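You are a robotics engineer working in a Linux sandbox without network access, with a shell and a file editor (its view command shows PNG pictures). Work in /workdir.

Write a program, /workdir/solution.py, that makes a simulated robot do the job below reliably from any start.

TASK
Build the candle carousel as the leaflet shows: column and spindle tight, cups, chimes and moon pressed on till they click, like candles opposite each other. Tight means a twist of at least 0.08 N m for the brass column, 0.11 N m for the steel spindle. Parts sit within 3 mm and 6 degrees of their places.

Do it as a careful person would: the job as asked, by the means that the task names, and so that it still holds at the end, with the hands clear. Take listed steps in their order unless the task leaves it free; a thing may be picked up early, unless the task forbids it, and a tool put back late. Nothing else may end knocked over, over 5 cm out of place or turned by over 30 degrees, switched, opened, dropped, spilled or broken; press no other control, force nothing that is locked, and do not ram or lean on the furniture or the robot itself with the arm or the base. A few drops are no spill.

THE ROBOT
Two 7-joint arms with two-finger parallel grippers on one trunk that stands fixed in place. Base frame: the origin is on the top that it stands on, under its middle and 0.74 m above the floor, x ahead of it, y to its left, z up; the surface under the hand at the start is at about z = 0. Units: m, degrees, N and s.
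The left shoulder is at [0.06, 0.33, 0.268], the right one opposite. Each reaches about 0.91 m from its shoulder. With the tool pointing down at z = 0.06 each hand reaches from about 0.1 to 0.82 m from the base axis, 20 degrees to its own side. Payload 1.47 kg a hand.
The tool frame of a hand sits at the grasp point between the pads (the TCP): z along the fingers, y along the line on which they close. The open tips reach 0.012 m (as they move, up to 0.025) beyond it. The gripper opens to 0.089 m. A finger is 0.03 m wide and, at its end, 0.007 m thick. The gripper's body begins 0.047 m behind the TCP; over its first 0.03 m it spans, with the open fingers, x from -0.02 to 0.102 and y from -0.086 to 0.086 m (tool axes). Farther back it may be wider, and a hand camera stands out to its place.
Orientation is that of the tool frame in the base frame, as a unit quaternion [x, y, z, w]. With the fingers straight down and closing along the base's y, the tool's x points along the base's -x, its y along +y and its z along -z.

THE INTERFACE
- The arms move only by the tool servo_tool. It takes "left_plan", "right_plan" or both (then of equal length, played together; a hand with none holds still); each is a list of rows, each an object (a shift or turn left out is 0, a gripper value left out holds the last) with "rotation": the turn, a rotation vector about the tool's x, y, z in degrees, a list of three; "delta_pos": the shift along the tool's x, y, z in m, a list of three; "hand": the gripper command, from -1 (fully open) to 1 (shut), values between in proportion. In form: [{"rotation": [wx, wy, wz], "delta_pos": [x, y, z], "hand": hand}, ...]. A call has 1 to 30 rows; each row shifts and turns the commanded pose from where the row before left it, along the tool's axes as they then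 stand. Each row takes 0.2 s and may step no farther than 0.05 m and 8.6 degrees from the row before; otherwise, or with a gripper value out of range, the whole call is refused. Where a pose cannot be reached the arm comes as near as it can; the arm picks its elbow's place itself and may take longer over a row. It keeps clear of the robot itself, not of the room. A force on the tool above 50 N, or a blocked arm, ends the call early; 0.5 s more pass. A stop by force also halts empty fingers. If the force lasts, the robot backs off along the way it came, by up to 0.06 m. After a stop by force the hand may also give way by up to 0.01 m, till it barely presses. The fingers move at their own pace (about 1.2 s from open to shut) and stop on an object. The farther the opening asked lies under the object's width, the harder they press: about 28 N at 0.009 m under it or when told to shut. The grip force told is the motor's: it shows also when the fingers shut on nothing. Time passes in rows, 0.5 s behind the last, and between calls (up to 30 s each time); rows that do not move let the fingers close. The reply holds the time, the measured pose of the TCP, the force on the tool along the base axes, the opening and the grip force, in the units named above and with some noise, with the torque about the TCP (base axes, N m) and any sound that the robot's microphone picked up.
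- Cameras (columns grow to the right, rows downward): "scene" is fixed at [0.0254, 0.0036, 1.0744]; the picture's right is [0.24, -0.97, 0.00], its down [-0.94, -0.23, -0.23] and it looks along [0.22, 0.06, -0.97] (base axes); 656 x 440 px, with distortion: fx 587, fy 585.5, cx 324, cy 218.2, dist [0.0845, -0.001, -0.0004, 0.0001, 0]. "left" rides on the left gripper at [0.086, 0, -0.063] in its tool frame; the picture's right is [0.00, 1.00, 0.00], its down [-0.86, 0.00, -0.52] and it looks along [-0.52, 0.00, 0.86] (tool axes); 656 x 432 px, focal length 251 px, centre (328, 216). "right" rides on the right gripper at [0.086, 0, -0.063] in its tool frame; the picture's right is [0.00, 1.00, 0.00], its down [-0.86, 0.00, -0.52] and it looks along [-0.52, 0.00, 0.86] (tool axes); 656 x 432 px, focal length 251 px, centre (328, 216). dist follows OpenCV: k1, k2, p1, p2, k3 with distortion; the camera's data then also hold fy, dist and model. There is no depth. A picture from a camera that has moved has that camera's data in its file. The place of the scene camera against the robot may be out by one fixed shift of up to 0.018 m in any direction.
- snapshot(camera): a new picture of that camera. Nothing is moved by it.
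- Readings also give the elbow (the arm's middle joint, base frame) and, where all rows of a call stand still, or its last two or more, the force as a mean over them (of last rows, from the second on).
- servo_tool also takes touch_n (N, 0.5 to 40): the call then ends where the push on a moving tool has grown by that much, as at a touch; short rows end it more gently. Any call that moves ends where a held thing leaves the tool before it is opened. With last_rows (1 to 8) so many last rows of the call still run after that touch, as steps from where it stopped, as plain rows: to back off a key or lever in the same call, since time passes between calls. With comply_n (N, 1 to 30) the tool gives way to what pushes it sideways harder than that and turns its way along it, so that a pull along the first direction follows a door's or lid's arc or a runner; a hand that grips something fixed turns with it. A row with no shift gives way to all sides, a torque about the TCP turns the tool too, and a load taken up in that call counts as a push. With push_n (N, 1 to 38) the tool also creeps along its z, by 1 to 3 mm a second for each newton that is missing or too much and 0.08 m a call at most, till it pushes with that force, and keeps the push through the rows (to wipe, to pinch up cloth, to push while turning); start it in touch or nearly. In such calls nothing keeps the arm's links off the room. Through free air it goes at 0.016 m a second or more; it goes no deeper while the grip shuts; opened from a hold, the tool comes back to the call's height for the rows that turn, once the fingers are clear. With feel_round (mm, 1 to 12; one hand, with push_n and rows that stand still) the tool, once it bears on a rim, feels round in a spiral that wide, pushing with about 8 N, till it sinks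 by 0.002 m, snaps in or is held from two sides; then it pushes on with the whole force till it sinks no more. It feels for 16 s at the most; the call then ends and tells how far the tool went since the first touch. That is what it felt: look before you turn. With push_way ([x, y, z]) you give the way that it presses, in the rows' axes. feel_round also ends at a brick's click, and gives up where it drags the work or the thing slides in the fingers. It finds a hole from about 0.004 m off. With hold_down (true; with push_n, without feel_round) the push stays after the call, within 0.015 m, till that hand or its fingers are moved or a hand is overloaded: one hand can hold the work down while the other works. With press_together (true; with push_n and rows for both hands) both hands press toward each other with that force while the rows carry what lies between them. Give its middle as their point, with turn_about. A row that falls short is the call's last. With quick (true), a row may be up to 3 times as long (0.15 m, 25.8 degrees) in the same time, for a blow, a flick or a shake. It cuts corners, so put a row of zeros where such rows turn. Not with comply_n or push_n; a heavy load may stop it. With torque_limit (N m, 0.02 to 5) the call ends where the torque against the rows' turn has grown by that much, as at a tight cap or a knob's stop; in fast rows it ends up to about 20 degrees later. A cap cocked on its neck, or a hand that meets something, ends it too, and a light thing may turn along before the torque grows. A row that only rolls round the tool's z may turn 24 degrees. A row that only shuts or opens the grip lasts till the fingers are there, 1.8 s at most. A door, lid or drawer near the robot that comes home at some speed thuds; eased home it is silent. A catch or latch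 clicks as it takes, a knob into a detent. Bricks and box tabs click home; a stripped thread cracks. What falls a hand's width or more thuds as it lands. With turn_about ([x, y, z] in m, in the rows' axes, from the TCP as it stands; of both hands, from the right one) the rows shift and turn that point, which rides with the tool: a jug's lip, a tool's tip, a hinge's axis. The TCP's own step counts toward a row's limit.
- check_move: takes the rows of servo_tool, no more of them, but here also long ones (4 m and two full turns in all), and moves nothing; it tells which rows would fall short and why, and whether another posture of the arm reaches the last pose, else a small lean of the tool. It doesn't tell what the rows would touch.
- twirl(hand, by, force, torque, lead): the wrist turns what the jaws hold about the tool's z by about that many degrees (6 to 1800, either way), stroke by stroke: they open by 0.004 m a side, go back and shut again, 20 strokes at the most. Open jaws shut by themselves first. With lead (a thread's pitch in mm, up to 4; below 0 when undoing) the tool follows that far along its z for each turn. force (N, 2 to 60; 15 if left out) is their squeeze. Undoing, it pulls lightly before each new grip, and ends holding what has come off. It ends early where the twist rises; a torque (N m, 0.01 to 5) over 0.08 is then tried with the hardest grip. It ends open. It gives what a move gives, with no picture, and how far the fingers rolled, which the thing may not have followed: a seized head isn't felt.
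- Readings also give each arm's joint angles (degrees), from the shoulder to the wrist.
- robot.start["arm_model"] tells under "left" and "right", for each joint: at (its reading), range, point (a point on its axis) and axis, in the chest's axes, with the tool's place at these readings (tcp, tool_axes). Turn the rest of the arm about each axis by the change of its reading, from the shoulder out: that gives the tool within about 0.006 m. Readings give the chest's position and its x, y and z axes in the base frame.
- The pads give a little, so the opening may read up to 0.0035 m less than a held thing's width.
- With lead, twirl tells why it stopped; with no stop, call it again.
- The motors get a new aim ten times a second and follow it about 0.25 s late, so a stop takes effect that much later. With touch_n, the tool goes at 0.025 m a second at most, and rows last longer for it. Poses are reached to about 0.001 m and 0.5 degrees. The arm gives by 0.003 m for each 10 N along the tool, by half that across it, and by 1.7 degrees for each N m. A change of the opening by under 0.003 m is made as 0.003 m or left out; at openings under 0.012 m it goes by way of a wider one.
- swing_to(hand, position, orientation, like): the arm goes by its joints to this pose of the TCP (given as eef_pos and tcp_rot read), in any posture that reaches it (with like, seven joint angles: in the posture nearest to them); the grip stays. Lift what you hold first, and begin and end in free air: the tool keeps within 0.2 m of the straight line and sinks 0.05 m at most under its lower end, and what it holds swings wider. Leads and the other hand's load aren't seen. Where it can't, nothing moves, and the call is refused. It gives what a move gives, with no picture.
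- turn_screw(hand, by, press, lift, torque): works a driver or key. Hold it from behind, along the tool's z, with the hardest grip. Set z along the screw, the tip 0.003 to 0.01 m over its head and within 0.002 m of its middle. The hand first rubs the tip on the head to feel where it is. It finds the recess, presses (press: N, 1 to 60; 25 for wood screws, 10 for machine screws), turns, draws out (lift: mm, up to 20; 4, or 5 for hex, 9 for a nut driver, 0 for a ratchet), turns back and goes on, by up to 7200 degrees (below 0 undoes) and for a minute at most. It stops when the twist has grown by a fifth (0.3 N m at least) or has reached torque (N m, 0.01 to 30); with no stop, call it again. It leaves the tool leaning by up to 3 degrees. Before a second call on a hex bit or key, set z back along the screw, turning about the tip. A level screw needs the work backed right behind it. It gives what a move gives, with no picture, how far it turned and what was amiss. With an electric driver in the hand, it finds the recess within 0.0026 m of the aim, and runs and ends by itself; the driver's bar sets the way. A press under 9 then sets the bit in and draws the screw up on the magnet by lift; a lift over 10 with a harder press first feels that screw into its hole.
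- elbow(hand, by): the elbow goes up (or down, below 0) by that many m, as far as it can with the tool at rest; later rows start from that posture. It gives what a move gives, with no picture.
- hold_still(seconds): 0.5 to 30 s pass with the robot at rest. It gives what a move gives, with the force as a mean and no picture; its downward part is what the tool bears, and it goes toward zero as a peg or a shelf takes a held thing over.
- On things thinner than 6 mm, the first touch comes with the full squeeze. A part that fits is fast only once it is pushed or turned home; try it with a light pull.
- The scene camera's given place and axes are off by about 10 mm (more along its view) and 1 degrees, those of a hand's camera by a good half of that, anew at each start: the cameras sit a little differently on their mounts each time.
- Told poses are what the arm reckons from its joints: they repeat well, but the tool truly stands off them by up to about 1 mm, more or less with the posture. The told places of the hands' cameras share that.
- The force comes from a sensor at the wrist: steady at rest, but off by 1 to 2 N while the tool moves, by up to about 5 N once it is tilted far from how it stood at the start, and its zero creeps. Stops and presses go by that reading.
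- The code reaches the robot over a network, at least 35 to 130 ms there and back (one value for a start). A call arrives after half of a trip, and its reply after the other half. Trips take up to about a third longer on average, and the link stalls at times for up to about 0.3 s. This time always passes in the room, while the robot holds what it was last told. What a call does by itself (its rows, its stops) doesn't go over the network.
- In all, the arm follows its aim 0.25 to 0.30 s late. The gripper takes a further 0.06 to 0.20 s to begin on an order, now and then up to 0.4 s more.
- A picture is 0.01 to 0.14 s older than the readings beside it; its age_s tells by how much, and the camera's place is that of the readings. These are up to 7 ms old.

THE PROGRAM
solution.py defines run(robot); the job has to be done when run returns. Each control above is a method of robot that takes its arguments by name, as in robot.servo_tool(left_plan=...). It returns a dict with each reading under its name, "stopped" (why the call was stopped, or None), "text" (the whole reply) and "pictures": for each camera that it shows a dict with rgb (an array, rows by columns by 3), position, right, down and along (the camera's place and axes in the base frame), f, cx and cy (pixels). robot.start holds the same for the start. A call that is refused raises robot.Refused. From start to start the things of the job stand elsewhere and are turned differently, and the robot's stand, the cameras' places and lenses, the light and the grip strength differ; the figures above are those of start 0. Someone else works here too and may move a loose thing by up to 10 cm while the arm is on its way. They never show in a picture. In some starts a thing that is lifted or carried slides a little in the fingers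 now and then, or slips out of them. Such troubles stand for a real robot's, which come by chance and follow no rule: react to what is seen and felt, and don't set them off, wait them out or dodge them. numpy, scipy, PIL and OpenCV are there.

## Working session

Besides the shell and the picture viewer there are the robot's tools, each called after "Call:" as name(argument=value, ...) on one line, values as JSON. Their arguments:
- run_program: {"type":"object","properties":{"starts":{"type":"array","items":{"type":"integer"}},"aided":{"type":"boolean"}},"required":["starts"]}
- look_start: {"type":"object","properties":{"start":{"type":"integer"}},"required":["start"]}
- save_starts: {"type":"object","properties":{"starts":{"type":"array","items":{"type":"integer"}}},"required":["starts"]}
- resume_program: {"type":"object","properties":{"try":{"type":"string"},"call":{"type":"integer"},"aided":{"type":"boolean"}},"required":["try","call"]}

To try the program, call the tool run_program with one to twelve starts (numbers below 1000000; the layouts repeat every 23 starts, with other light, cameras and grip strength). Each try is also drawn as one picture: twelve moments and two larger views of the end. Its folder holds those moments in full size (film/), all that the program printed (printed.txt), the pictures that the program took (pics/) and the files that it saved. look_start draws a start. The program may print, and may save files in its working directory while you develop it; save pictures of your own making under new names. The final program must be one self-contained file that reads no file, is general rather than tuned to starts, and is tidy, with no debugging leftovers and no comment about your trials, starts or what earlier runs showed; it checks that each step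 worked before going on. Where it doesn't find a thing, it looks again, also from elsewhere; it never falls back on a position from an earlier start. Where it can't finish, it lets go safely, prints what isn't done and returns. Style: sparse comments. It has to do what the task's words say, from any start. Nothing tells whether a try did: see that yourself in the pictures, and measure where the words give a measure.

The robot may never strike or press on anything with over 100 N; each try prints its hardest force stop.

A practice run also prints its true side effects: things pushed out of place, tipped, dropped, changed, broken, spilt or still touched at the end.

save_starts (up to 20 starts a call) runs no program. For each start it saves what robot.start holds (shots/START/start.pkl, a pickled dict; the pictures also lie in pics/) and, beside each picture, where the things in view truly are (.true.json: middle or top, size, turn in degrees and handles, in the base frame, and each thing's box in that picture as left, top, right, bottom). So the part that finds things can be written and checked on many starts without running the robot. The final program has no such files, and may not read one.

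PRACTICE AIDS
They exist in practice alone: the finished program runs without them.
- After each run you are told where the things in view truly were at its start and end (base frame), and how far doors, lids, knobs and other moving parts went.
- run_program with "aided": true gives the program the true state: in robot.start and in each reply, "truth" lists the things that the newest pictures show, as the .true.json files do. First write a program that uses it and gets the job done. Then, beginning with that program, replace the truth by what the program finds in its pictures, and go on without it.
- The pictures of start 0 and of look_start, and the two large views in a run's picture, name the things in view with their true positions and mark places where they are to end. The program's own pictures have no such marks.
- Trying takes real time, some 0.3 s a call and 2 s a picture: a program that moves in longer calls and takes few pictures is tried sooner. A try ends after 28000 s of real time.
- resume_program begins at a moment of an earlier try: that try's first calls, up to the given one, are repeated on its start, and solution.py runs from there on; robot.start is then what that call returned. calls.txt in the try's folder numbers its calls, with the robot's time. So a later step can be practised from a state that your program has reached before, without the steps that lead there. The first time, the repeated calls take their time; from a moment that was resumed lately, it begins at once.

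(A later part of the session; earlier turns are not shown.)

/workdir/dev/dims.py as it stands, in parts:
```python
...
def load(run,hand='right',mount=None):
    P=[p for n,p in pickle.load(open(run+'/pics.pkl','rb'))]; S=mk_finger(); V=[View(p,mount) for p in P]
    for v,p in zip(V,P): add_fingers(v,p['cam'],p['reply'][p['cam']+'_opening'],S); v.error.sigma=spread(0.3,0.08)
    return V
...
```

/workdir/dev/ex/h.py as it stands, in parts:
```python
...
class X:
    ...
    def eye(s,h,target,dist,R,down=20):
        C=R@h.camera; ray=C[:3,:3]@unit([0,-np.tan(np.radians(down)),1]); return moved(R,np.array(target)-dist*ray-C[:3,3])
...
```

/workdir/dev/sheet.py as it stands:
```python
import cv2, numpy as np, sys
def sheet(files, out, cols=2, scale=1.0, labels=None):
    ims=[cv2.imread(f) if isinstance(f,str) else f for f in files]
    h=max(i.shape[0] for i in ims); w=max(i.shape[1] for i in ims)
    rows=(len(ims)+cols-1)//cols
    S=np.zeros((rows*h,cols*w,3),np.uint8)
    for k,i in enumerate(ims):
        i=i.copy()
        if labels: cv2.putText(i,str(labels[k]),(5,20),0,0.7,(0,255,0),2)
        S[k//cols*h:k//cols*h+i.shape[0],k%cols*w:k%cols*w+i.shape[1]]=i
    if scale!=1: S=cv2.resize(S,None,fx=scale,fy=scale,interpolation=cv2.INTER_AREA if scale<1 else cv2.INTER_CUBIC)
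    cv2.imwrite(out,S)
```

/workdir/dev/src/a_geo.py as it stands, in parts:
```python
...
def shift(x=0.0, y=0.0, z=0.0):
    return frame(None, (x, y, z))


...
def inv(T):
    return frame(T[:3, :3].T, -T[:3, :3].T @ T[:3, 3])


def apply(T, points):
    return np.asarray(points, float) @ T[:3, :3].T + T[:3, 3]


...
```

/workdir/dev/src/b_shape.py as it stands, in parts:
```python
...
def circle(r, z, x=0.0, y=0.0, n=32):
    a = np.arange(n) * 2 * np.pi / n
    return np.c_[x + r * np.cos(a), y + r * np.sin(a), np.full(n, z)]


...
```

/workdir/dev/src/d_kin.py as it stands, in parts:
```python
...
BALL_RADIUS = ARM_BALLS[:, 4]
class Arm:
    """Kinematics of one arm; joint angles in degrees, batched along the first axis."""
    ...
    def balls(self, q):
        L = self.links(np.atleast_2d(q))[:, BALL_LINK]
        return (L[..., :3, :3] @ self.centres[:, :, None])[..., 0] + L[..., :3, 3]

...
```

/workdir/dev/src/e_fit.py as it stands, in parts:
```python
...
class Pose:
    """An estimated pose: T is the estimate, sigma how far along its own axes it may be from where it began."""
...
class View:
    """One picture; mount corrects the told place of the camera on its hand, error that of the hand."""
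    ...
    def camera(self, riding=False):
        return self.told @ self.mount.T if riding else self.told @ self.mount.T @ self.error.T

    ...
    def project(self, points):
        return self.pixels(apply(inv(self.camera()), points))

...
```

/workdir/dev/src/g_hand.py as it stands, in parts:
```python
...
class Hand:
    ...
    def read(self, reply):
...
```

View /workdir/dev/v/a.png

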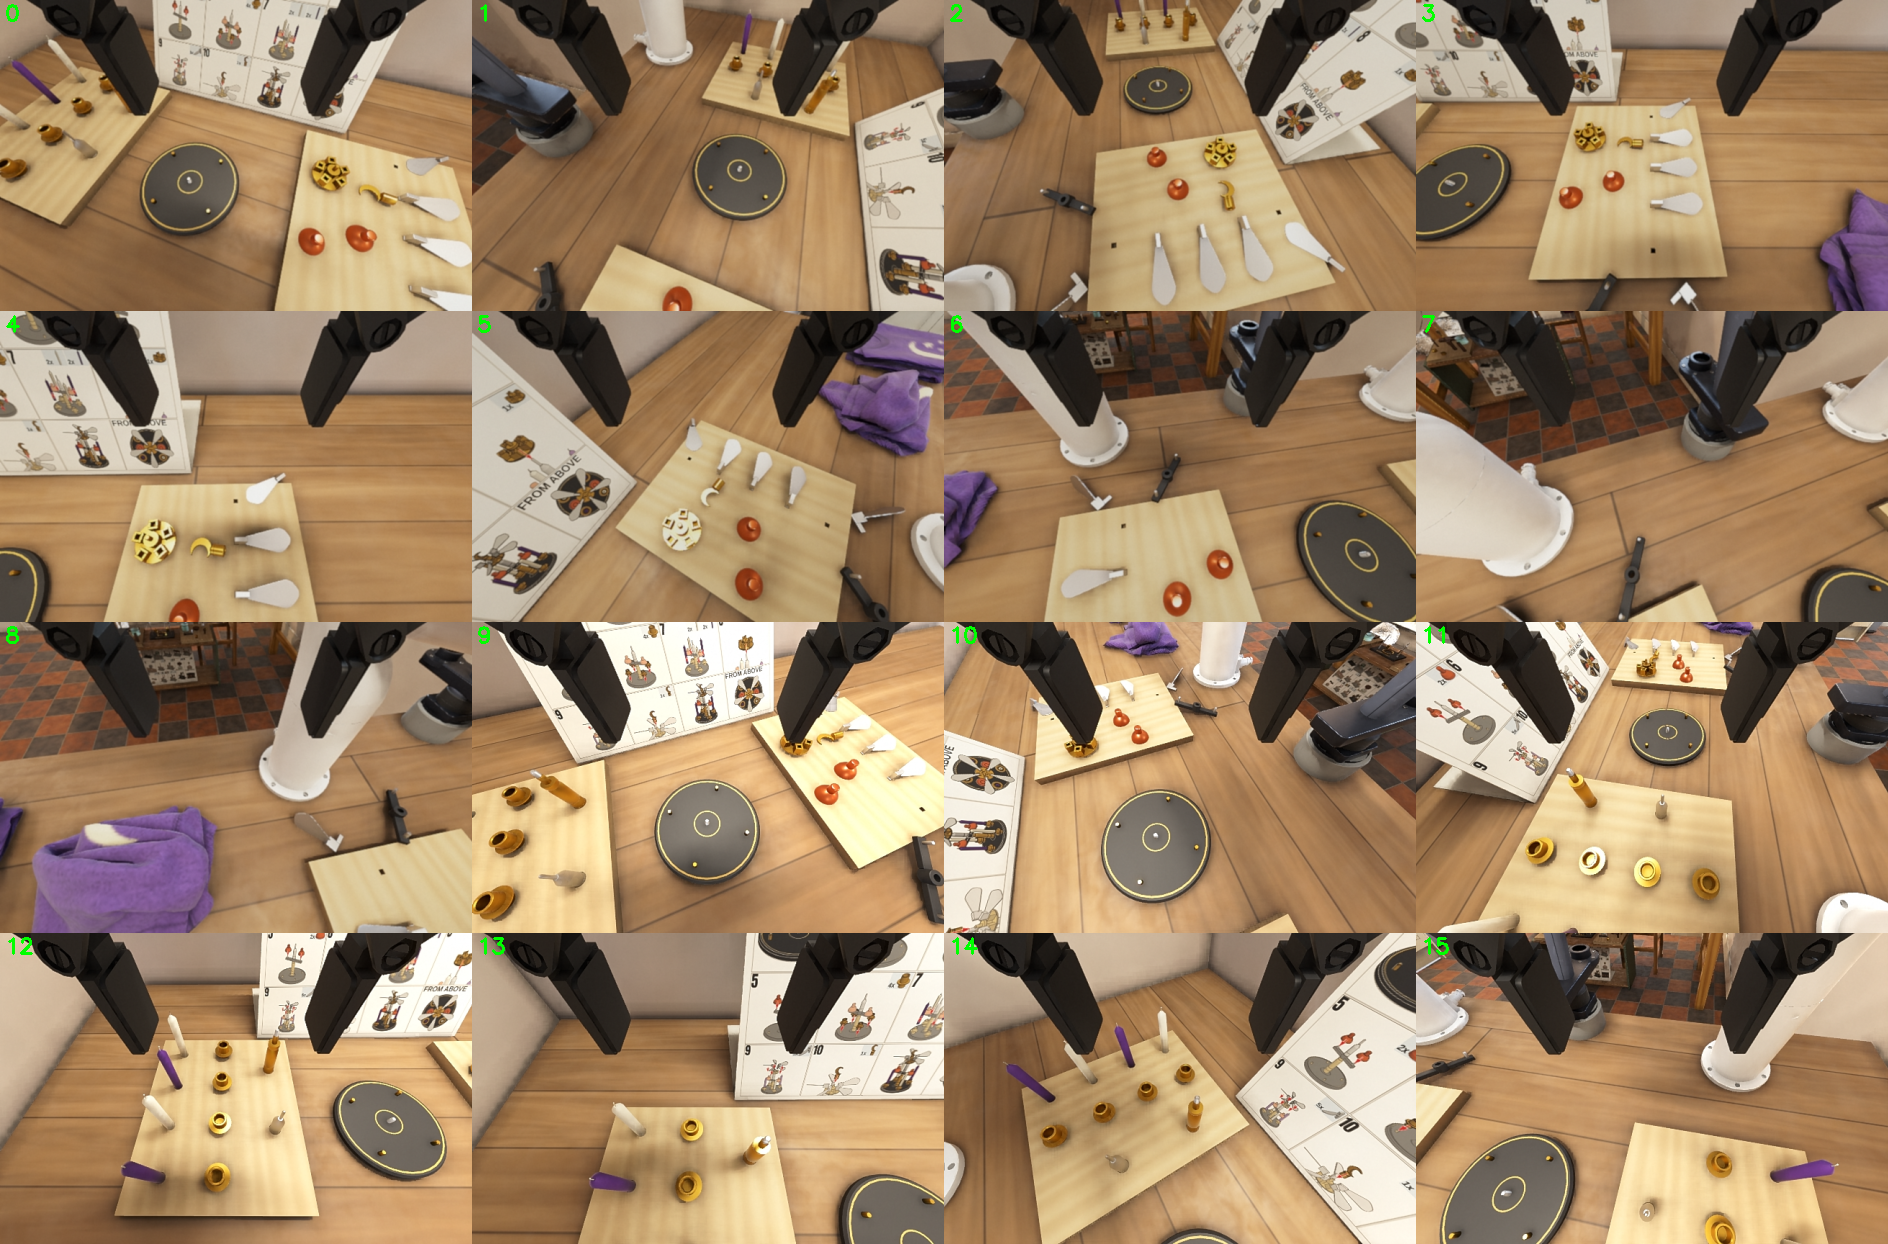

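Call:
run_program(starts=[4,5,6,7,10,13,14,16,17,19,20,22], aided=true)

```text
start 4: the program ran to its end; ended at 65 s after 35 calls; force stops 0; side effects: none; picture: runs/025_start4/film.png
truly, at the start (base frame, m): carousel base middle [0.295, 0.047, 0.013], turned 4.0 degrees; purple spell candle middle [0.345, 0.416, 0.054], turned -90.0 degrees; white spell candle middle [0.415, 0.416, 0.054], turned -90.0 degrees; bell bar middle [0.135, -0.083, 0.02], turned -42.0 degrees; rotor hub middle [0.355, -0.134, 0.035], turned -90.0 degrees; rotor vane middle [0.018, -0.204, 0.01], turned 161.0 degrees; rotor vane middle [0.252, -0.273, 0.02], turned -90.0 degrees; rotor vane middle [0.31, -0.273, 0.02], turned -90.0 degrees; rotor vane middle [0.368, -0.273, 0.02], turned -90.0 degrees; rotor vane middle [0.455, -0.267, 0.014], turned -144.0 degrees; candle cup middle [0.205, 0.341, 0.032], turned -90.0 degrees; candle cup middle [0.275, 0.341, 0.032], turned -90.0 degrees; candle cup middle [0.345, 0.341, 0.032], turned -90.0 degrees; candle cup middle [0.415, 0.341, 0.032], turned -90.0 degrees; brass column middle [0.38, 0.261, 0.058], turned -90.0 degrees; steel spindle middle [0.27, 0.261, 0.044], turned -90.0 degrees
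truly, at the end (base frame, m): carousel base middle [0.295, 0.047, 0.013], turned 4.0 degrees; purple spell candle middle [0.205, 0.416, 0.054], turned -90.0 degrees; white spell candle middle [0.275, 0.416, 0.054], turned -90.0 degrees; purple spell candle middle [0.345, 0.416, 0.054], turned -90.0 degrees; white spell candle middle [0.415, 0.416, 0.054], turned -90.0 degrees; bell bar middle [0.135, -0.083, 0.02], turned -42.0 degrees; rotor hub middle [0.355, -0.134, 0.035], turned -90.0 degrees; rotor vane middle [0.018, -0.204, 0.01], turned 161.0 degrees; rotor vane middle [0.252, -0.273, 0.02], turned -90.0 degrees; rotor vane middle [0.31, -0.273, 0.02], turned -90.0 degrees; rotor vane middle [0.368, -0.273, 0.02], turned -90.0 degrees; rotor vane middle [0.455, -0.267, 0.014], turned -144.0 degrees; candle cup middle [0.205, 0.341, 0.032], turned -90.0 degrees; candle cup middle [0.275, 0.341, 0.032], turned -90.0 degrees; candle cup middle [0.345, 0.341, 0.032], turned -90.0 degrees; candle cup middle [0.415, 0.341, 0.032], turned -90.0 degrees
calls 35 wall 55 cpu 1

start 5: the program ran to its end; ended at 2 s after 1 calls; force stops 0; side effects: none; picture: runs/025_start5/film.png
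truly, at the start (base frame, m): carousel base middle [0.351, -0.058, 0.013], turned -169.0 degrees; purple spell candle middle [0.255, 0.266, 0.054], turned -90.0 degrees; white spell candle middle [0.325, 0.266, 0.054], turned -90.0 degrees; purple spell candle middle [0.395, 0.266, 0.054], turned -90.0 degrees; white spell candle middle [0.465, 0.266, 0.054], turned -90.0 degrees; bell bar middle [0.196, -0.278, 0.009], turned 86.0 degrees; rotor hub middle [0.411, -0.341, 0.035], turned 169.0 degrees; rotor vane middle [0.302, -0.423, 0.02], turned -90.0 degrees; rotor vane middle [0.36, -0.423, 0.02], turned -90.0 degrees; rotor vane middle [0.418, -0.423, 0.02], turned -90.0 degrees; rotor vane middle [0.437, -0.241, 0.014], turned -159.0 degrees; candle cup middle [0.255, 0.191, 0.032], turned -90.0 degrees; candle cup middle [0.325, 0.191, 0.032], turned -90.0 degrees; candle cup middle [0.395, 0.191, 0.032], turned -90.0 degrees; candle cup middle [0.465, 0.191, 0.032], turned -90.0 degrees; brass column middle [0.43, 0.111, 0.058], turned -90.0 degrees
truly, at the end (base frame, m): carousel base middle [0.351, -0.058, 0.013], turned -169.0 degrees; purple spell candle middle [0.255, 0.266, 0.054], turned -90.0 degrees; white spell candle middle [0.325, 0.266, 0.054], turned -90.0 degrees; purple spell candle middle [0.395, 0.266, 0.054], turned -90.0 degrees; white spell candle middle [0.465, 0.266, 0.054], turned -90.0 degrees; bell bar middle [0.196, -0.278, 0.009], turned 86.0 degrees; rotor hub middle [0.411, -0.341, 0.035], turned 169.0 degrees; rotor vane middle [0.302, -0.423, 0.02], turned -90.0 degrees; rotor vane middle [0.36, -0.423, 0.02], turned -90.0 degrees; rotor vane middle [0.418, -0.423, 0.02], turned -90.0 degrees; rotor vane middle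 [0.437, -0.241, 0.014], turned -159.0 degrees; candle cup middle [0.255, 0.191, 0.032], turned -90.0 degrees; candle cup middle [0.325, 0.191, 0.032], turned -90.0 degrees; candle cup middle [0.395, 0.191, 0.032], turned -90.0 degrees; candle cup middle [0.465, 0.191, 0.032], turned -90.0 degrees; brass column middle [0.43, 0.111, 0.058], turned -90.0 degrees
ERR Trouble('the left hand was stopped: stopped (left hand): the arm was blocked (forearm on something outside); the commanded pose is now the measured one') [('main', 960), ('go', 862), ('travel', 795), ('<genexpr>', 795), ('glide', 784), ('swing', 776)]
calls 1 wall 2 cpu 0

start 6: the program ran to its end; ended at 71 s after 35 calls; force stops 0; side effects: none; picture: runs/025_start6/film.png
truly, at the start (base frame, m): carousel base middle [0.336, 0.032, 0.013], turned 53.0 degrees; purple spell candle middle [0.248, 0.372, 0.054], turned -90.0 degrees; white spell candle middle [0.318, 0.371, 0.054], turned -90.0 degrees; purple spell candle middle [0.388, 0.371, 0.054], turned -90.0 degrees; white spell candle middle [0.458, 0.37, 0.054], turned -90.0 degrees; bell bar middle [0.25, -0.199, 0.028], turned -90.0 degrees; rotor hub middle [0.447, -0.123, 0.027], turned -130.0 degrees; rotor vane middle [0.101, -0.246, 0.01], turned -15.0 degrees; rotor vane middle [0.246, -0.352, 0.018], turned 108.0 degrees; rotor vane middle [0.36, -0.323, 0.02], turned -90.0 degrees; rotor vane middle [0.418, -0.323, 0.02], turned -90.0 degrees; rotor vane middle [0.476, -0.323, 0.02], turned -90.0 degrees; candle cup middle [0.247, 0.297, 0.032], turned -90.0 degrees; candle cup middle [0.317, 0.296, 0.032], turned -90.0 degrees; candle cup middle [0.387, 0.296, 0.032], turned -90.0 degrees; candle cup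 middle [0.457, 0.295, 0.032], turned -90.0 degrees
truly, at the end (base frame, m): carousel base middle [0.336, 0.032, 0.013], turned 53.0 degrees; purple spell candle middle [0.248, 0.372, 0.054], turned -90.0 degrees; white spell candle middle [0.318, 0.371, 0.054], turned -90.0 degrees; purple spell candle middle [0.388, 0.371, 0.054], turned -90.0 degrees; white spell candle middle [0.458, 0.37, 0.054], turned -90.0 degrees; bell bar middle [0.25, -0.199, 0.028], turned -90.0 degrees; rotor hub middle [0.447, -0.123, 0.027], turned -130.0 degrees; rotor vane middle [0.101, -0.246, 0.01], turned -15.0 degrees; rotor vane middle [0.246, -0.352, 0.018], turned 108.0 degrees; rotor vane middle [0.36, -0.323, 0.02], turned -90.0 degrees; rotor vane middle [0.418, -0.323, 0.02], turned -90.0 degrees; rotor vane middle [0.476, -0.323, 0.02], turned -90.0 degrees; candle cup middle [0.247, 0.297, 0.032], turned -90.0 degrees; candle cup middle [0.317, 0.296, 0.032], turned -90.0 degrees; candle cup middle [0.387, 0.296, 0.032], turned -90.0 degrees; candle cup middle [0.457, 0.295, 0.032], turned -90.0 degrees
calls 35 wall 58 cpu 1

start 7: the program ran to its end; ended at 66 s after 35 calls; force stops 0; side effects: none; picture: runs/025_start7/film.png
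truly, at the start (base frame, m): carousel base middle [0.287, 0.082, 0.013], turned -94.0 degrees; white spell candle middle [0.275, 0.416, 0.054], turned -90.0 degrees; purple spell candle middle [0.345, 0.416, 0.054], turned -90.0 degrees; white spell candle middle [0.415, 0.416, 0.054], turned -90.0 degrees; bell bar middle [0.179, -0.079, 0.024], turned -54.0 degrees; rotor hub middle [0.363, -0.153, 0.035], turned 157.0 degrees; rotor vane middle [0.064, -0.195, 0.01], turned 70.0 degrees; rotor vane middle [0.176, -0.184, 0.014], turned -2.0 degrees; rotor vane middle [0.31, -0.273, 0.02], turned -90.0 degrees; rotor vane middle [0.368, -0.273, 0.02], turned -90.0 degrees; rotor vane middle [0.426, -0.273, 0.02], turned -90.0 degrees; candle cup middle [0.205, 0.341, 0.032], turned -90.0 degrees; candle cup middle [0.275, 0.341, 0.032], turned -90.0 degrees; candle cup middle [0.345, 0.341, 0.032], turned -90.0 degrees; candle cup middle [0.415, 0.341, 0.032], turned -90.0 degrees; brass column middle [0.38, 0.261, 0.058], turned -90.0 degrees
truly, at the end (base frame, m): carousel base middle [0.287, 0.082, 0.013], turned -94.0 degrees; purple spell candle middle [0.205, 0.416, 0.054], turned -90.0 degrees; white spell candle middle [0.275, 0.416, 0.054], turned -90.0 degrees; purple spell candle middle [0.345, 0.416, 0.054], turned -90.0 degrees; white spell candle middle [0.415, 0.416, 0.054], turned -90.0 degrees; bell bar middle [0.179, -0.079, 0.024], turned -54.0 degrees; rotor hub middle [0.363, -0.153, 0.035], turned 157.0 degrees; rotor vane middle [0.064, -0.195, 0.01], turned 70.0 degrees; rotor vane middle [0.176, -0.184, 0.014], turned -2.0 degrees; rotor vane middle [0.31, -0.273, 0.02], turned -90.0 degrees; rotor vane middle [0.368, -0.273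, 0.02], turned -90.0 degrees; rotor vane middle [0.426, -0.273, 0.02], turned -90.0 degrees; candle cup middle [0.205, 0.341, 0.032], turned -90.0 degrees; candle cup middle [0.275, 0.341, 0.032], turned -90.0 degrees; candle cup middle [0.345, 0.341, 0.032], turned -90.0 degrees; candle cup middle [0.415, 0.341, 0.032], turned -90.0 degrees
calls 35 wall 57 cpu 1

start 10: the program ran to its end; ended at 70 s after 35 calls; force stops 0; side effects: none; picture: runs/025_start10/film.png
truly, at the start (base frame, m): carousel base middle [0.303, -0.074, 0.013], turned 148.0 degrees; purple spell candle middle [0.25, 0.271, 0.054], turned -90.0 degrees; white spell candle middle [0.32, 0.271, 0.054], turned -90.0 degrees; purple spell candle middle [0.39, 0.271, 0.054], turned -90.0 degrees; white spell candle middle [0.46, 0.271, 0.054], turned -90.0 degrees; bell bar middle [0.219, -0.285, 0.028], turned 135.0 degrees; rotor hub middle [0.465, -0.244, 0.035], turned -72.0 degrees; rotor vane middle [0.299, -0.484, 0.013], turned -2.0 degrees; rotor vane middle [0.36, -0.423, 0.02], turned -90.0 degrees; rotor vane middle [0.418, -0.423, 0.02], turned -90.0 degrees; rotor vane middle [0.508, -0.391, 0.014], turned 98.0 degrees; candle cup middle [0.25, 0.196, 0.032], turned -90.0 degrees; candle cup middle [0.32, 0.196, 0.032], turned -90.0 degrees; candle cup middle [0.39, 0.196, 0.032], turned -90.0 degrees; candle cup middle [0.46, 0.196, 0.032], turned -90.0 degrees; brass column middle [0.426, 0.116, 0.058], turned -90.0 degrees
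truly, at the end (base frame, m): carousel base middle [0.303, -0.074, 0.013], turned 148.0 degrees; purple spell candle middle [0.25, 0.271, 0.054], turned -90.0 degrees; white spell candle middle [0.32, 0.271, 0.054], turned -90.0 degrees; purple spell candle middle [0.39, 0.271, 0.054], turned -90.0 degrees; white spell candle middle [0.46, 0.271, 0.054], turned -90.0 degrees; bell bar middle [0.219, -0.285, 0.028], turned 135.0 degrees; rotor hub middle [0.465, -0.244, 0.035], turned -72.0 degrees; rotor vane middle [0.299, -0.484, 0.013], turned -2.0 degrees; rotor vane middle [0.36, -0.423, 0.02], turned -90.0 degrees; rotor vane middle [0.418, -0.423, 0.02], turned -90.0 degrees; rotor vane middle [0.508, -0.391, 0.014], turned 98.0 degrees; candle cup middle [0.25, 0.196, 0.032], turned -90.0 degrees; candle cup middle [0.32, 0.196, 0.032], turned -90.0 degrees; candle cup middle [0.39, 0.196, 0.032], turned -90.0 degrees; candle cup middle [0.46, 0.196, 0.032], turned -90.0 degrees; brass column middle [0.426, 0.116, 0.058], turned -90.0 degrees
calls 35 wall 57 cpu 1

start 13: the program ran to its end; ended at 67 s after 30 calls; force stops 0; side effects: none; picture: runs/025_start13/film.png
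truly, at the start (base frame, m): carousel base middle [0.351, -0.123, 0.013], turned 6.0 degrees; white spell candle middle [0.325, 0.216, 0.054], turned -90.0 degrees; purple spell candle middle [0.395, 0.216, 0.054], turned -90.0 degrees; white spell candle middle [0.465, 0.216, 0.054], turned -90.0 degrees; bell bar middle [0.178, -0.37, 0.009], turned 81.0 degrees; rotor hub middle [0.493, -0.474, 0.035], turned 93.0 degrees; rotor vane middle [0.244, -0.473, 0.02], turned -90.0 degrees; rotor vane middle [0.148, -0.496, 0.01], turned -49.0 degrees; rotor vane middle [0.36, -0.473, 0.02], turned -90.0 degrees; rotor vane middle [0.418, -0.473, 0.02], turned -90.0 degrees; rotor vane middle [0.503, -0.405, 0.014], turned 173.0 degrees; candle cup middle [0.325, 0.141, 0.032], turned -90.0 degrees; candle cup middle [0.395, 0.141, 0.032], turned -90.0 degrees; candle cup middle [0.465, 0.141, 0.032], turned -90.0 degrees; brass column middle [0.43, 0.061, 0.058], turned -90.0 degrees; steel spindle middle [0.32, 0.061, 0.044], turned -90.0 degrees
truly, at the end (base frame, m): carousel base middle [0.351, -0.123, 0.013], turned 6.0 degrees; purple spell candle middle [0.255, 0.216, 0.054], turned -90.0 degrees; white spell candle middle [0.325, 0.216, 0.054], turned -90.0 degrees; purple spell candle middle [0.395, 0.216, 0.054], turned -90.0 degrees; white spell candle middle [0.465, 0.216, 0.054], turned -90.0 degrees; bell bar middle [0.178, -0.37, 0.009], turned 81.0 degrees; rotor hub middle [0.493, -0.474, 0.035], turned 93.0 degrees; rotor vane middle [0.244, -0.473, 0.02], turned -90.0 degrees; rotor vane middle [0.148, -0.496, 0.01], turned -49.0 degrees; rotor vane middle [0.36, -0.473, 0.02], turned -90.0 degrees; rotor vane middle [0.418, -0.473, 0.02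], turned -90.0 degrees; rotor vane middle [0.503, -0.405, 0.014], turned 173.0 degrees; candle cup middle [0.255, 0.141, 0.032], turned -90.0 degrees; candle cup middle [0.325, 0.141, 0.032], turned -90.0 degrees; candle cup middle [0.395, 0.141, 0.032], turned -90.0 degrees; candle cup middle [0.465, 0.141, 0.032], turned -90.0 degrees
left 0 the left hand was stopped: stopped (left hand): the arm was blocked (forearm on something outside); the commanded pose is now the measured one
left 2 the left hand was stopped: stopped (left hand): the arm was blocked; the commanded pose is now the measured one
left 3 the left hand was stopped: stopped (left hand): the arm was blocked (forearm on something outside); the commanded pose is now the measured one
left 5 the left hand was stopped: stopped (left hand): the arm was blocked; the commanded pose is now the measured one
left 6 the left hand was stopped: stopped (left hand): the arm was blocked; the commanded pose is now the measured one
calls 30 wall 53 cpu 1

start 14: the program ran to its end; ended at 71 s after 35 calls; force stops 0; side effects: none; picture: runs/025_start14/film.png
truly, at the start (base frame, m): carousel base middle [0.368, -0.093, 0.013], turned -36.0 degrees; purple spell candle middle [0.247, 0.276, 0.054], turned -88.0 degrees; white spell candle middle [0.317, 0.278, 0.054], turned -88.0 degrees; purple spell candle middle [0.387, 0.28, 0.054], turned -88.0 degrees; white spell candle middle [0.457, 0.282, 0.054], turned -88.0 degrees; bell bar middle [0.197, -0.236, 0.01], turned 76.0 degrees; rotor hub middle [0.471, -0.323, 0.035], turned 71.0 degrees; rotor vane middle [0.128, -0.477, 0.01], turned -141.0 degrees; rotor vane middle [0.302, -0.423, 0.02], turned -90.0 degrees; rotor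 vane middle [0.36, -0.423, 0.02], turned -90.0 degrees; rotor vane middle [0.418, -0.423, 0.02], turned -90.0 degrees; rotor vane middle [0.476, -0.423, 0.02], turned -90.0 degrees; candle cup middle [0.25, 0.201, 0.032], turned -88.0 degrees; candle cup middle [0.32, 0.203, 0.032], turned -88.0 degrees; candle cup middle [0.389, 0.205, 0.032], turned -88.0 degrees; candle cup middle [0.459, 0.207, 0.032], turned -88.0 degrees
truly, at the end (base frame, m): carousel base middle [0.368, -0.093, 0.013], turned -36.0 degrees; purple spell candle middle [0.247, 0.276, 0.054], turned -88.0 degrees; white spell candle middle [0.317, 0.278, 0.054], turned -88.0 degrees; purple spell candle middle [0.387, 0.28, 0.054], turned -88.0 degrees; white spell candle middle [0.457, 0.282, 0.054], turned -88.0 degrees; bell bar middle [0.197, -0.236, 0.01], turned 76.0 degrees; rotor hub middle [0.471, -0.323, 0.035], turned 71.0 degrees; rotor vane middle [0.128, -0.477, 0.01], turned -141.0 degrees; rotor vane middle [0.302, -0.423, 0.02], turned -90.0 degrees; rotor vane middle [0.36, -0.423, 0.02], turned -90.0 degrees; rotor vane middle [0.418, -0.423, 0.02], turned -90.0 degrees; rotor vane middle [0.476, -0.423, 0.02], turned -90.0 degrees; candle cup middle [0.25, 0.201, 0.032], turned -88.0 degrees; candle cup middle [0.32, 0.203, 0.032], turned -88.0 degrees; candle cup middle [0.389, 0.205, 0.032], turned -88.0 degrees; candle cup middle [0.459, 0.207, 0.032], turned -88.0 degrees
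calls 35 wall 57 cpu 1

start 16: the program ran to its end; ended at 70 s after 35 calls; force stops 0; side effects: none; picture: runs/025_start16/film.png
truly, at the start (base frame, m): carousel base middle [0.353, 0.087, 0.013], turned -102.0 degrees; purple spell candle middle [0.197, 0.433, 0.054], turned -90.0 degrees; white spell candle middle [0.267, 0.433, 0.054], turned -90.0 degrees; purple spell candle middle [0.337, 0.434, 0.054], turned -90.0 degrees; white spell candle middle [0.407, 0.434, 0.054], turned -90.0 degrees; bell bar middle [0.178, -0.112, 0.028], turned -159.0 degrees; rotor hub middle [0.333, -0.073, 0.024], turned -71.0 degrees; rotor vane middle [0.028, -0.177, 0.01], turned 86.0 degrees; rotor vane middle [0.186, -0.311, 0.019], turned 139.0 degrees; rotor vane middle [0.31, -0.273, 0.02], turned -90.0 degrees; rotor vane middle [0.368, -0.273, 0.02], turned -90.0 degrees; rotor vane middle [0.426, -0.273, 0.02], turned -90.0 degrees; candle cup middle [0.198, 0.358, 0.032], turned -90.0 degrees; candle cup middle [0.268, 0.358, 0.032], turned -90.0 degrees; candle cup middle [0.338, 0.359, 0.032], turned -90.0 degrees; candle cup middle [0.408, 0.359, 0.032], turned -90.0 degrees
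truly, at the end (base frame, m): carousel base middle [0.353, 0.087, 0.013], turned -102.0 degrees; purple spell candle middle [0.197, 0.433, 0.054], turned -90.0 degrees; white spell candle middle [0.267, 0.433, 0.054], turned -90.0 degrees; purple spell candle middle [0.337, 0.434, 0.054], turned -90.0 degrees; white spell candle middle [0.407, 0.434, 0.054], turned -90.0 degrees; bell bar middle [0.178, -0.112, 0.028], turned -159.0 degrees; rotor hub middle [0.333, -0.073, 0.024], turned -71.0 degrees; rotor vane middle [0.028, -0.177, 0.01], turned 86.0 degrees; rotor vane middle [0.186, -0.311, 0.019], turned 139.0 degrees; rotor vane middle [0.31, -0.273, 0.02], turned -90.0 degrees; rotor vane middle [0.368, -0.273, 0.02], turned -90.0 degrees; rotor vane middle [0.426, -0.273, 0.02], turned -90.0 degrees; candle cup middle [0.198, 0.358, 0.032], turned -90.0 degrees; candle cup middle [0.268, 0.358, 0.032], turned -90.0 degrees; candle cup middle [0.338, 0.359, 0.032], turned -90.0 degrees; candle cup middle [0.408, 0.359, 0.032], turned -90.0 degrees
calls 35 wall 60 cpu 1

start 17: the program ran to its end; ended at 73 s after 35 calls; force stops 0; side effects: none; picture: runs/025_start17/film.png
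truly, at the start (base frame, m): carousel base middle [0.362, -0.086, 0.013], turned -86.0 degrees; purple spell candle middle [0.255, 0.266, 0.054], turned -90.0 degrees; white spell candle middle [0.325, 0.266, 0.054], turned -90.0 degrees; purple spell candle middle [0.395, 0.266, 0.054], turned -90.0 degrees; white spell candle middle [0.465, 0.266, 0.054], turned -90.0 degrees; bell bar middle [0.173, -0.276, 0.01], turned 58.0 degrees; rotor hub middle [0.47, -0.222, 0.027], turned 14.0 degrees; rotor vane middle [0.233, -0.393, 0.014], turned 16.0 degrees; rotor vane middle [0.487, -0.345, 0.014], turned -174.0 degrees; rotor vane middle [0.418, -0.423, 0.02], turned -90.0 degrees; rotor vane middle [0.476, -0.423, 0.02], turned -90.0 degrees; candle cup middle [0.255, 0.191, 0.032], turned -90.0 degrees; candle cup middle [0.325, 0.191, 0.032], turned -90.0 degrees; candle cup middle [0.395, 0.191, 0.032], turned -90.0 degrees; candle cup middle [0.465, 0.191, 0.032], turned -90.0 degrees; brass column middle [0.43, 0.111, 0.058], turned -90.0 degrees
truly, at the end (base frame, m): carousel base middle [0.362, -0.086, 0.013], turned -86.0 degrees; purple spell candle middle [0.255, 0.266, 0.054], turned -90.0 degrees; white spell candle middle [0.325, 0.266, 0.054], turned -90.0 degrees; purple spell candle middle [0.395, 0.266, 0.054], turned -90.0 degrees; white spell candle middle [0.465, 0.266, 0.054], turned -90.0 degrees; bell bar middle [0.173, -0.276, 0.01], turned 58.0 degrees; rotor hub middle [0.47, -0.222, 0.027], turned 14.0 degrees; rotor vane middle [0.233, -0.393, 0.014], turned 16.0 degrees; rotor vane middle [0.487, -0.345, 0.014], turned -174.0 degrees; rotor vane middle [0.418, -0.423, 0.02], turned -90.0 degrees; rotor vane middle [0.476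, -0.423, 0.02], turned -90.0 degrees; candle cup middle [0.255, 0.191, 0.032], turned -90.0 degrees; candle cup middle [0.325, 0.191, 0.032], turned -90.0 degrees; candle cup middle [0.395, 0.191, 0.032], turned -90.0 degrees; candle cup middle [0.465, 0.191, 0.032], turned -90.0 degrees; brass column middle [0.43, 0.111, 0.058], turned -90.0 degrees
calls 35 wall 59 cpu 1

start 19: the program ran to its end; ended at 70 s after 35 calls; force stops 0; side effects: none; picture: runs/025_start19/film.png
truly, at the start (base frame, m): carousel base middle [0.303, -0.001, 0.013], turned 117.0 degrees; purple spell candle middle [0.254, 0.372, 0.054], turned -91.0 degrees; white spell candle middle [0.324, 0.37, 0.054], turned -91.0 degrees; purple spell candle middle [0.394, 0.369, 0.054], turned -91.0 degrees; white spell candle middle [0.464, 0.367, 0.054], turned -91.0 degrees; bell bar middle [0.168, -0.223, 0.01], turned 41.0 degrees; rotor hub middle [0.474, -0.203, 0.035], turned 7.0 degrees; rotor vane middle [0.208, -0.362, 0.014], turned -10.0 degrees; rotor vane middle [0.302, -0.323, 0.02], turned -90.0 degrees; rotor vane middle [0.36, -0.323, 0.02], turned -90.0 degrees; rotor vane middle [0.418, -0.323, 0.02], turned -90.0 degrees; rotor vane middle [0.52, -0.374, 0.006], turned 43.0 degrees; candle cup middle [0.252, 0.297, 0.032], turned -91.0 degrees; candle cup middle [0.322, 0.295, 0.032], turned -91.0 degrees; candle cup middle [0.392, 0.294, 0.032], turned -91.0 degrees; candle cup middle [0.462, 0.292, 0.032], turned -91.0 degrees
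truly, at the end (base frame, m): carousel base middle [0.303, -0.001, 0.013], turned 117.0 degrees; purple spell candle middle [0.254, 0.372, 0.054], turned -91.0 degrees; white spell candle middle [0.324, 0.37, 0.054], turned -91.0 degrees; purple spell candle middle [0.394, 0.369, 0.054], turned -91.0 degrees; white spell candle middle [0.464, 0.367, 0.054], turned -91.0 degrees; bell bar middle [0.168, -0.223, 0.01], turned 41.0 degrees; rotor hub middle [0.474, -0.203, 0.035], turned 7.0 degrees; rotor vane middle [0.208, -0.362, 0.014], turned -10.0 degrees; rotor vane middle [0.302, -0.323, 0.02], turned -90.0 degrees; rotor vane middle [0.36, -0.323, 0.02], turned -90.0 degrees; rotor vane middle [0.418, -0.323, 0.02], turned -90.0 degrees; rotor vane middle [0.52, -0.374, 0.006], turned 43.0 degrees; candle cup middle [0.252, 0.297, 0.032], turned -91.0 degrees; candle cup middle [0.322, 0.295, 0.032], turned -91.0 degrees; candle cup middle [0.392, 0.294, 0.032], turned -91.0 degrees; candle cup middle [0.462, 0.292, 0.032], turned -91.0 degrees
calls 35 wall 59 cpu 1

start 20: the program ran to its end; ended at 65 s after 31 calls; force stops 0; side effects: none; picture: runs/025_start20/film.png
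truly, at the start (base frame, m): carousel base middle [0.339, -0.151, 0.013], turned 79.0 degrees; purple spell candle middle [0.254, 0.213, 0.054], turned -91.0 degrees; white spell candle middle [0.324, 0.211, 0.054], turned -91.0 degrees; purple spell candle middle [0.394, 0.21, 0.054], turned -91.0 degrees; white spell candle middle [0.464, 0.208, 0.054], turned -91.0 degrees; bell bar middle [0.179, -0.341, 0.01], turned -114.0 degrees; rotor hub middle [0.4, -0.382, 0.035], turned 86.0 degrees; rotor vane middle [0.083, -0.432, 0.01], turned -83.0 degrees; rotor vane middle [0.287, -0.504, 0.018], turned 59.0 degrees; rotor vane middle [0.358, -0.507, 0.018], turned 64.0 degrees; rotor vane middle [0.418, -0.473, 0.02], turned -90.0 degrees; rotor vane middle [0.476, -0.473, 0.02], turned -90.0 degrees; candle cup middle [0.252, 0.138, 0.032], turned -91.0 degrees; candle cup middle [0.322, 0.136, 0.032], turned -91.0 degrees; candle cup middle [0.392, 0.135, 0.032], turned -91.0 degrees; candle cup middle [0.462, 0.133, 0.032], turned -91.0 degrees
truly, at the end (base frame, m): carousel base middle [0.339, -0.151, 0.013], turned 79.0 degrees; purple spell candle middle [0.254, 0.213, 0.054], turned -91.0 degrees; white spell candle middle [0.324, 0.211, 0.054], turned -91.0 degrees; purple spell candle middle [0.394, 0.21, 0.054], turned -91.0 degrees; white spell candle middle [0.464, 0.208, 0.054], turned -91.0 degrees; bell bar middle [0.179, -0.341, 0.01], turned -114.0 degrees; rotor hub middle [0.4, -0.382, 0.035], turned 86.0 degrees; rotor vane middle [0.083, -0.432, 0.01], turned -83.0 degrees; rotor vane middle [0.287, -0.504, 0.018], turned 59.0 degrees; rotor vane middle [0.358, -0.507, 0.018], turned 64.0 degrees; rotor vane middle [0.418, -0.473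, 0.02], turned -90.0 degrees; rotor vane middle [0.476, -0.473, 0.02], turned -90.0 degrees; candle cup middle [0.252, 0.138, 0.032], turned -91.0 degrees; candle cup middle [0.322, 0.136, 0.032], turned -91.0 degrees; candle cup middle [0.392, 0.135, 0.032], turned -91.0 degrees; candle cup middle [0.462, 0.133, 0.032], turned -91.0 degrees
left 0 the left hand was stopped: stopped (left hand): the arm was blocked (forearm on something outside); the commanded pose is now the measured one
left 2 the left hand was stopped: stopped (left hand): the arm was blocked (forearm on something outside); the commanded pose is now the measured one
left 5 the left hand was stopped: stopped (left hand): the arm was blocked; the commanded pose is now the measured one
left 6 the left hand was stopped: stopped (left hand): the arm was blocked (forearm on something outside); the commanded pose is now the measured one
calls 31 wall 52 cpu 1

start 22: the program ran to its end; ended at 70 s after 36 calls; force stops 0; side effects: none; picture: runs/025_start22/film.png
truly, at the start (base frame, m): carousel base middle [0.329, 0.044, 0.013], turned 178.0 degrees; purple spell candle middle [0.255, 0.366, 0.054], turned -90.0 degrees; white spell candle middle [0.325, 0.366, 0.054], turned -90.0 degrees; purple spell candle middle [0.395, 0.366, 0.054], turned -90.0 degrees; white spell candle middle [0.465, 0.366, 0.054], turned -90.0 degrees; bell bar middle [0.194, -0.137, 0.021], turned 132.0 degrees; rotor hub middle [0.452, -0.146, 0.035], turned 123.0 degrees; rotor vane middle [0.221, -0.297, 0.014], turned -50.0 degrees; rotor vane middle [0.302, -0.323, 0.02], turned -90.0 degrees; rotor vane middle [0.36, -0.323, 0.02], turned -90.0 degrees; rotor vane middle [0.418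, -0.323, 0.02], turned -90.0 degrees; rotor vane middle [0.476, -0.323, 0.02], turned -90.0 degrees; candle cup middle [0.255, 0.291, 0.032], turned -90.0 degrees; candle cup middle [0.325, 0.291, 0.032], turned -90.0 degrees; candle cup middle [0.395, 0.291, 0.032], turned -90.0 degrees; candle cup middle [0.465, 0.291, 0.032], turned -90.0 degrees
truly, at the end (base frame, m): carousel base middle [0.329, 0.044, 0.013], turned 178.0 degrees; purple spell candle middle [0.255, 0.366, 0.054], turned -90.0 degrees; white spell candle middle [0.325, 0.366, 0.054], turned -90.0 degrees; purple spell candle middle [0.395, 0.366, 0.054], turned -90.0 degrees; white spell candle middle [0.465, 0.366, 0.054], turned -90.0 degrees; bell bar middle [0.194, -0.137, 0.021], turned 132.0 degrees; rotor hub middle [0.452, -0.146, 0.035], turned 123.0 degrees; rotor vane middle [0.221, -0.297, 0.014], turned -50.0 degrees; rotor vane middle [0.302, -0.323, 0.02], turned -90.0 degrees; rotor vane middle [0.36, -0.323, 0.02], turned -90.0 degrees; rotor vane middle [0.418, -0.323, 0.02], turned -90.0 degrees; rotor vane middle [0.476, -0.323, 0.02], turned -90.0 degrees; candle cup middle [0.255, 0.291, 0.032], turned -90.0 degrees; candle cup middle [0.325, 0.291, 0.032], turned -90.0 degrees; candle cup middle [0.395, 0.291, 0.032], turned -90.0 degrees; candle cup middle [0.465, 0.291, 0.032], turned -90.0 degrees
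calls 36 wall 59 cpu 1
```

```bash
cd /workdir; du -sh runs; df -h /workdir | tail -1; free -m | head -2
```

```text
806M	runs
/dev/vda        252G  2.3G   79G   3% /
               total        used        free      shared  buff/cache   available
Mem:            3984         359        3228          13         622        3625
```

```bash
cd /workdir
cat > /tmp/t.py <<'E'
exec(open('/workdir/dev/lib.py').read())
for k in (5,13,20,10,14,17,2,0):
    S=pickle.load(open('shots/%d/start.pkl'%k,'rb')); arm=Arm(S['arm_model']['left'],shift(*S['chest position']))
    L=pickle.load(open(glob.glob('runs/02[45]_start%d/log.pkl'%k)[0],'rb'))
    def ext(q): b=arm.balls(np.array(q))[0]; i=(b[:,1]+BALL_RADIUS).argmax(); return '%.3f ball %d at %s q %s'%(b[i,1]+BALL_RADIUS[i],i,b[i],np.round(q))
    print(k,'start',ext(S['left_joint angles']))
    best=max((r for n,name,kk,r in L if not r['stopped']),key=lambda r:float(ext(r['left_joint angles'])[:5]),default=None)
    if best: print('   free   ',ext(best['left_joint angles']))
    for n,name,kk,r in L:
        if r['stopped']: print('   blocked',ext(r['left_joint angles']))
ims=[]
for k in (13,20,10,0):
    P=[p for _,p in pickle.load(open(glob.glob('runs/02[45]_start%d/pics.pkl'%k)[0],'rb'))]
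    for p in (P[1],P[2],[p for p in P if p['cam']=='left'][-1 if k in(13,20) else 4]):
        v=View(p,Pose(np.eye(4))); im=p['rgb'][:,:,::-1].copy()
        for y in (0.45,0.5,0.55,0.6,0.65):
            for x in np.arange(0.05,0.75,0.025):
                P3=np.array([x,y,0]); 
                if apply(inv(v.camera()),P3)[2]>0.05: cv2.circle(im,tuple(int(a) for a in v.project(P3)),1,(255,0,0) if y!=0.5 else (0,255,0),-1)
        ims.append(cv2.resize(cv2.rotate(im,cv2.ROTATE_180),None,fx=0.8,fy=0.8,interpolation=cv2.INTER_AREA))
sheet(ims,'dev/v/a.png',cols=3)
E
python3 /tmp/t.py
```

```text
5 start 0.518 ball 18 at [0.09 0.47 0.54] q [  61.  -25.  -23.  124.  -10.   80. -138.]
   blocked 0.527 ball 18 at [0.05 0.48 0.54] q [ 51. -28. -19. 127.  -8.  81. -94.]
13 start 0.437 ball 18 at [0.11 0.39 0.56] q [  32.   -6.   -3.  116.   -0.   71. -151.]
   free    0.437 ball 18 at [0.08 0.39 0.57] q [ 35. -17.  16. 136.   5.  60. 118.]
   blocked 0.465 ball 18 at [-0.08  0.41  0.53] q [  5. -41.   3. 141.   3.  80.  81.]
   blocked 0.475 ball 18 at [0.01 0.43 0.56] q [ 24. -28.   7. 144.   3.  64. 118.]
   blocked 0.465 ball 18 at [0.   0.41 0.56] q [ 19. -28.  12. 145.   6.  64. 117.]
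   blocked 0.466 ball 18 at [0.03 0.42 0.56] q [ 17. -20.   1. 138.   0.  61. -72.]
   blocked 0.476 ball 18 at [-0.01  0.43  0.55] q [ 18. -29.   4. 143.   3.  64. -48.]
20 start 0.398 ball 18 at [0.17 0.35 0.56] q [  27.    4.   10.   94.   -1.   81. -143.]
   free    0.437 ball 18 at [0.08 0.39 0.57] q [ 35. -17.  16. 136.   5.  60. 118.]
   blocked 0.464 ball 18 at [-0.08  0.41  0.53] q [  4. -41.   3. 141.   3.  80.  81.]
   blocked 0.464 ball 18 at [0.01 0.41 0.56] q [ 19. -28.  13. 144.   6.  63. 116.]
   blocked 0.465 ball 18 at [0.03 0.42 0.56] q [ 16. -21.   2. 138.   1.  61. -73.]
   blocked 0.476 ball 18 at [-0.01  0.43  0.55] q [ 18. -30.   4. 143.   3.  65. -46.]
10 start 0.453 ball 18 at [0.11 0.4  0.56] q [  47.   -9.  -19.  119.   -3.   70. -150.]
   free    0.518 ball 18 at [-0.11  0.47  0.48] q [ 23. -57.  12. 161.  11.  76.  37.]
14 start 0.465 ball 18 at [0.1  0.42 0.56] q [  48.  -15.  -10.  123.   -3.   72. -141.]
   free    0.518 ball 18 at [-0.11  0.47  0.48] q [ 23. -57.  12. 160.  11.  76.  37.]
17 start 0.428 ball 18 at [0.12 0.38 0.56] q [  27.   -4.    3.  116.    0.   69. -150.]
   free    0.517 ball 18 at [-0.11  0.47  0.48] q [ 22. -57.  12. 160.  11.  76.  37.]
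2 start 0.475 ball 18 at [0.08 0.42 0.56] q [  39.  -15.  -14.  126.   -4.   68. -154.]
   free    0.518 ball 18 at [-0.11  0.47  0.48] q [ 23. -57.  12. 161.  11.  76.  37.]
0 start 0.489 ball 28 at [0.3  0.45 0.54] q [-42. -27.  22. 130.  10.  75. 155.]
   free    0.517 ball 18 at [-0.11  0.47  0.49] q [ 22. -57.  12. 160.  11.  76.  37.]
```

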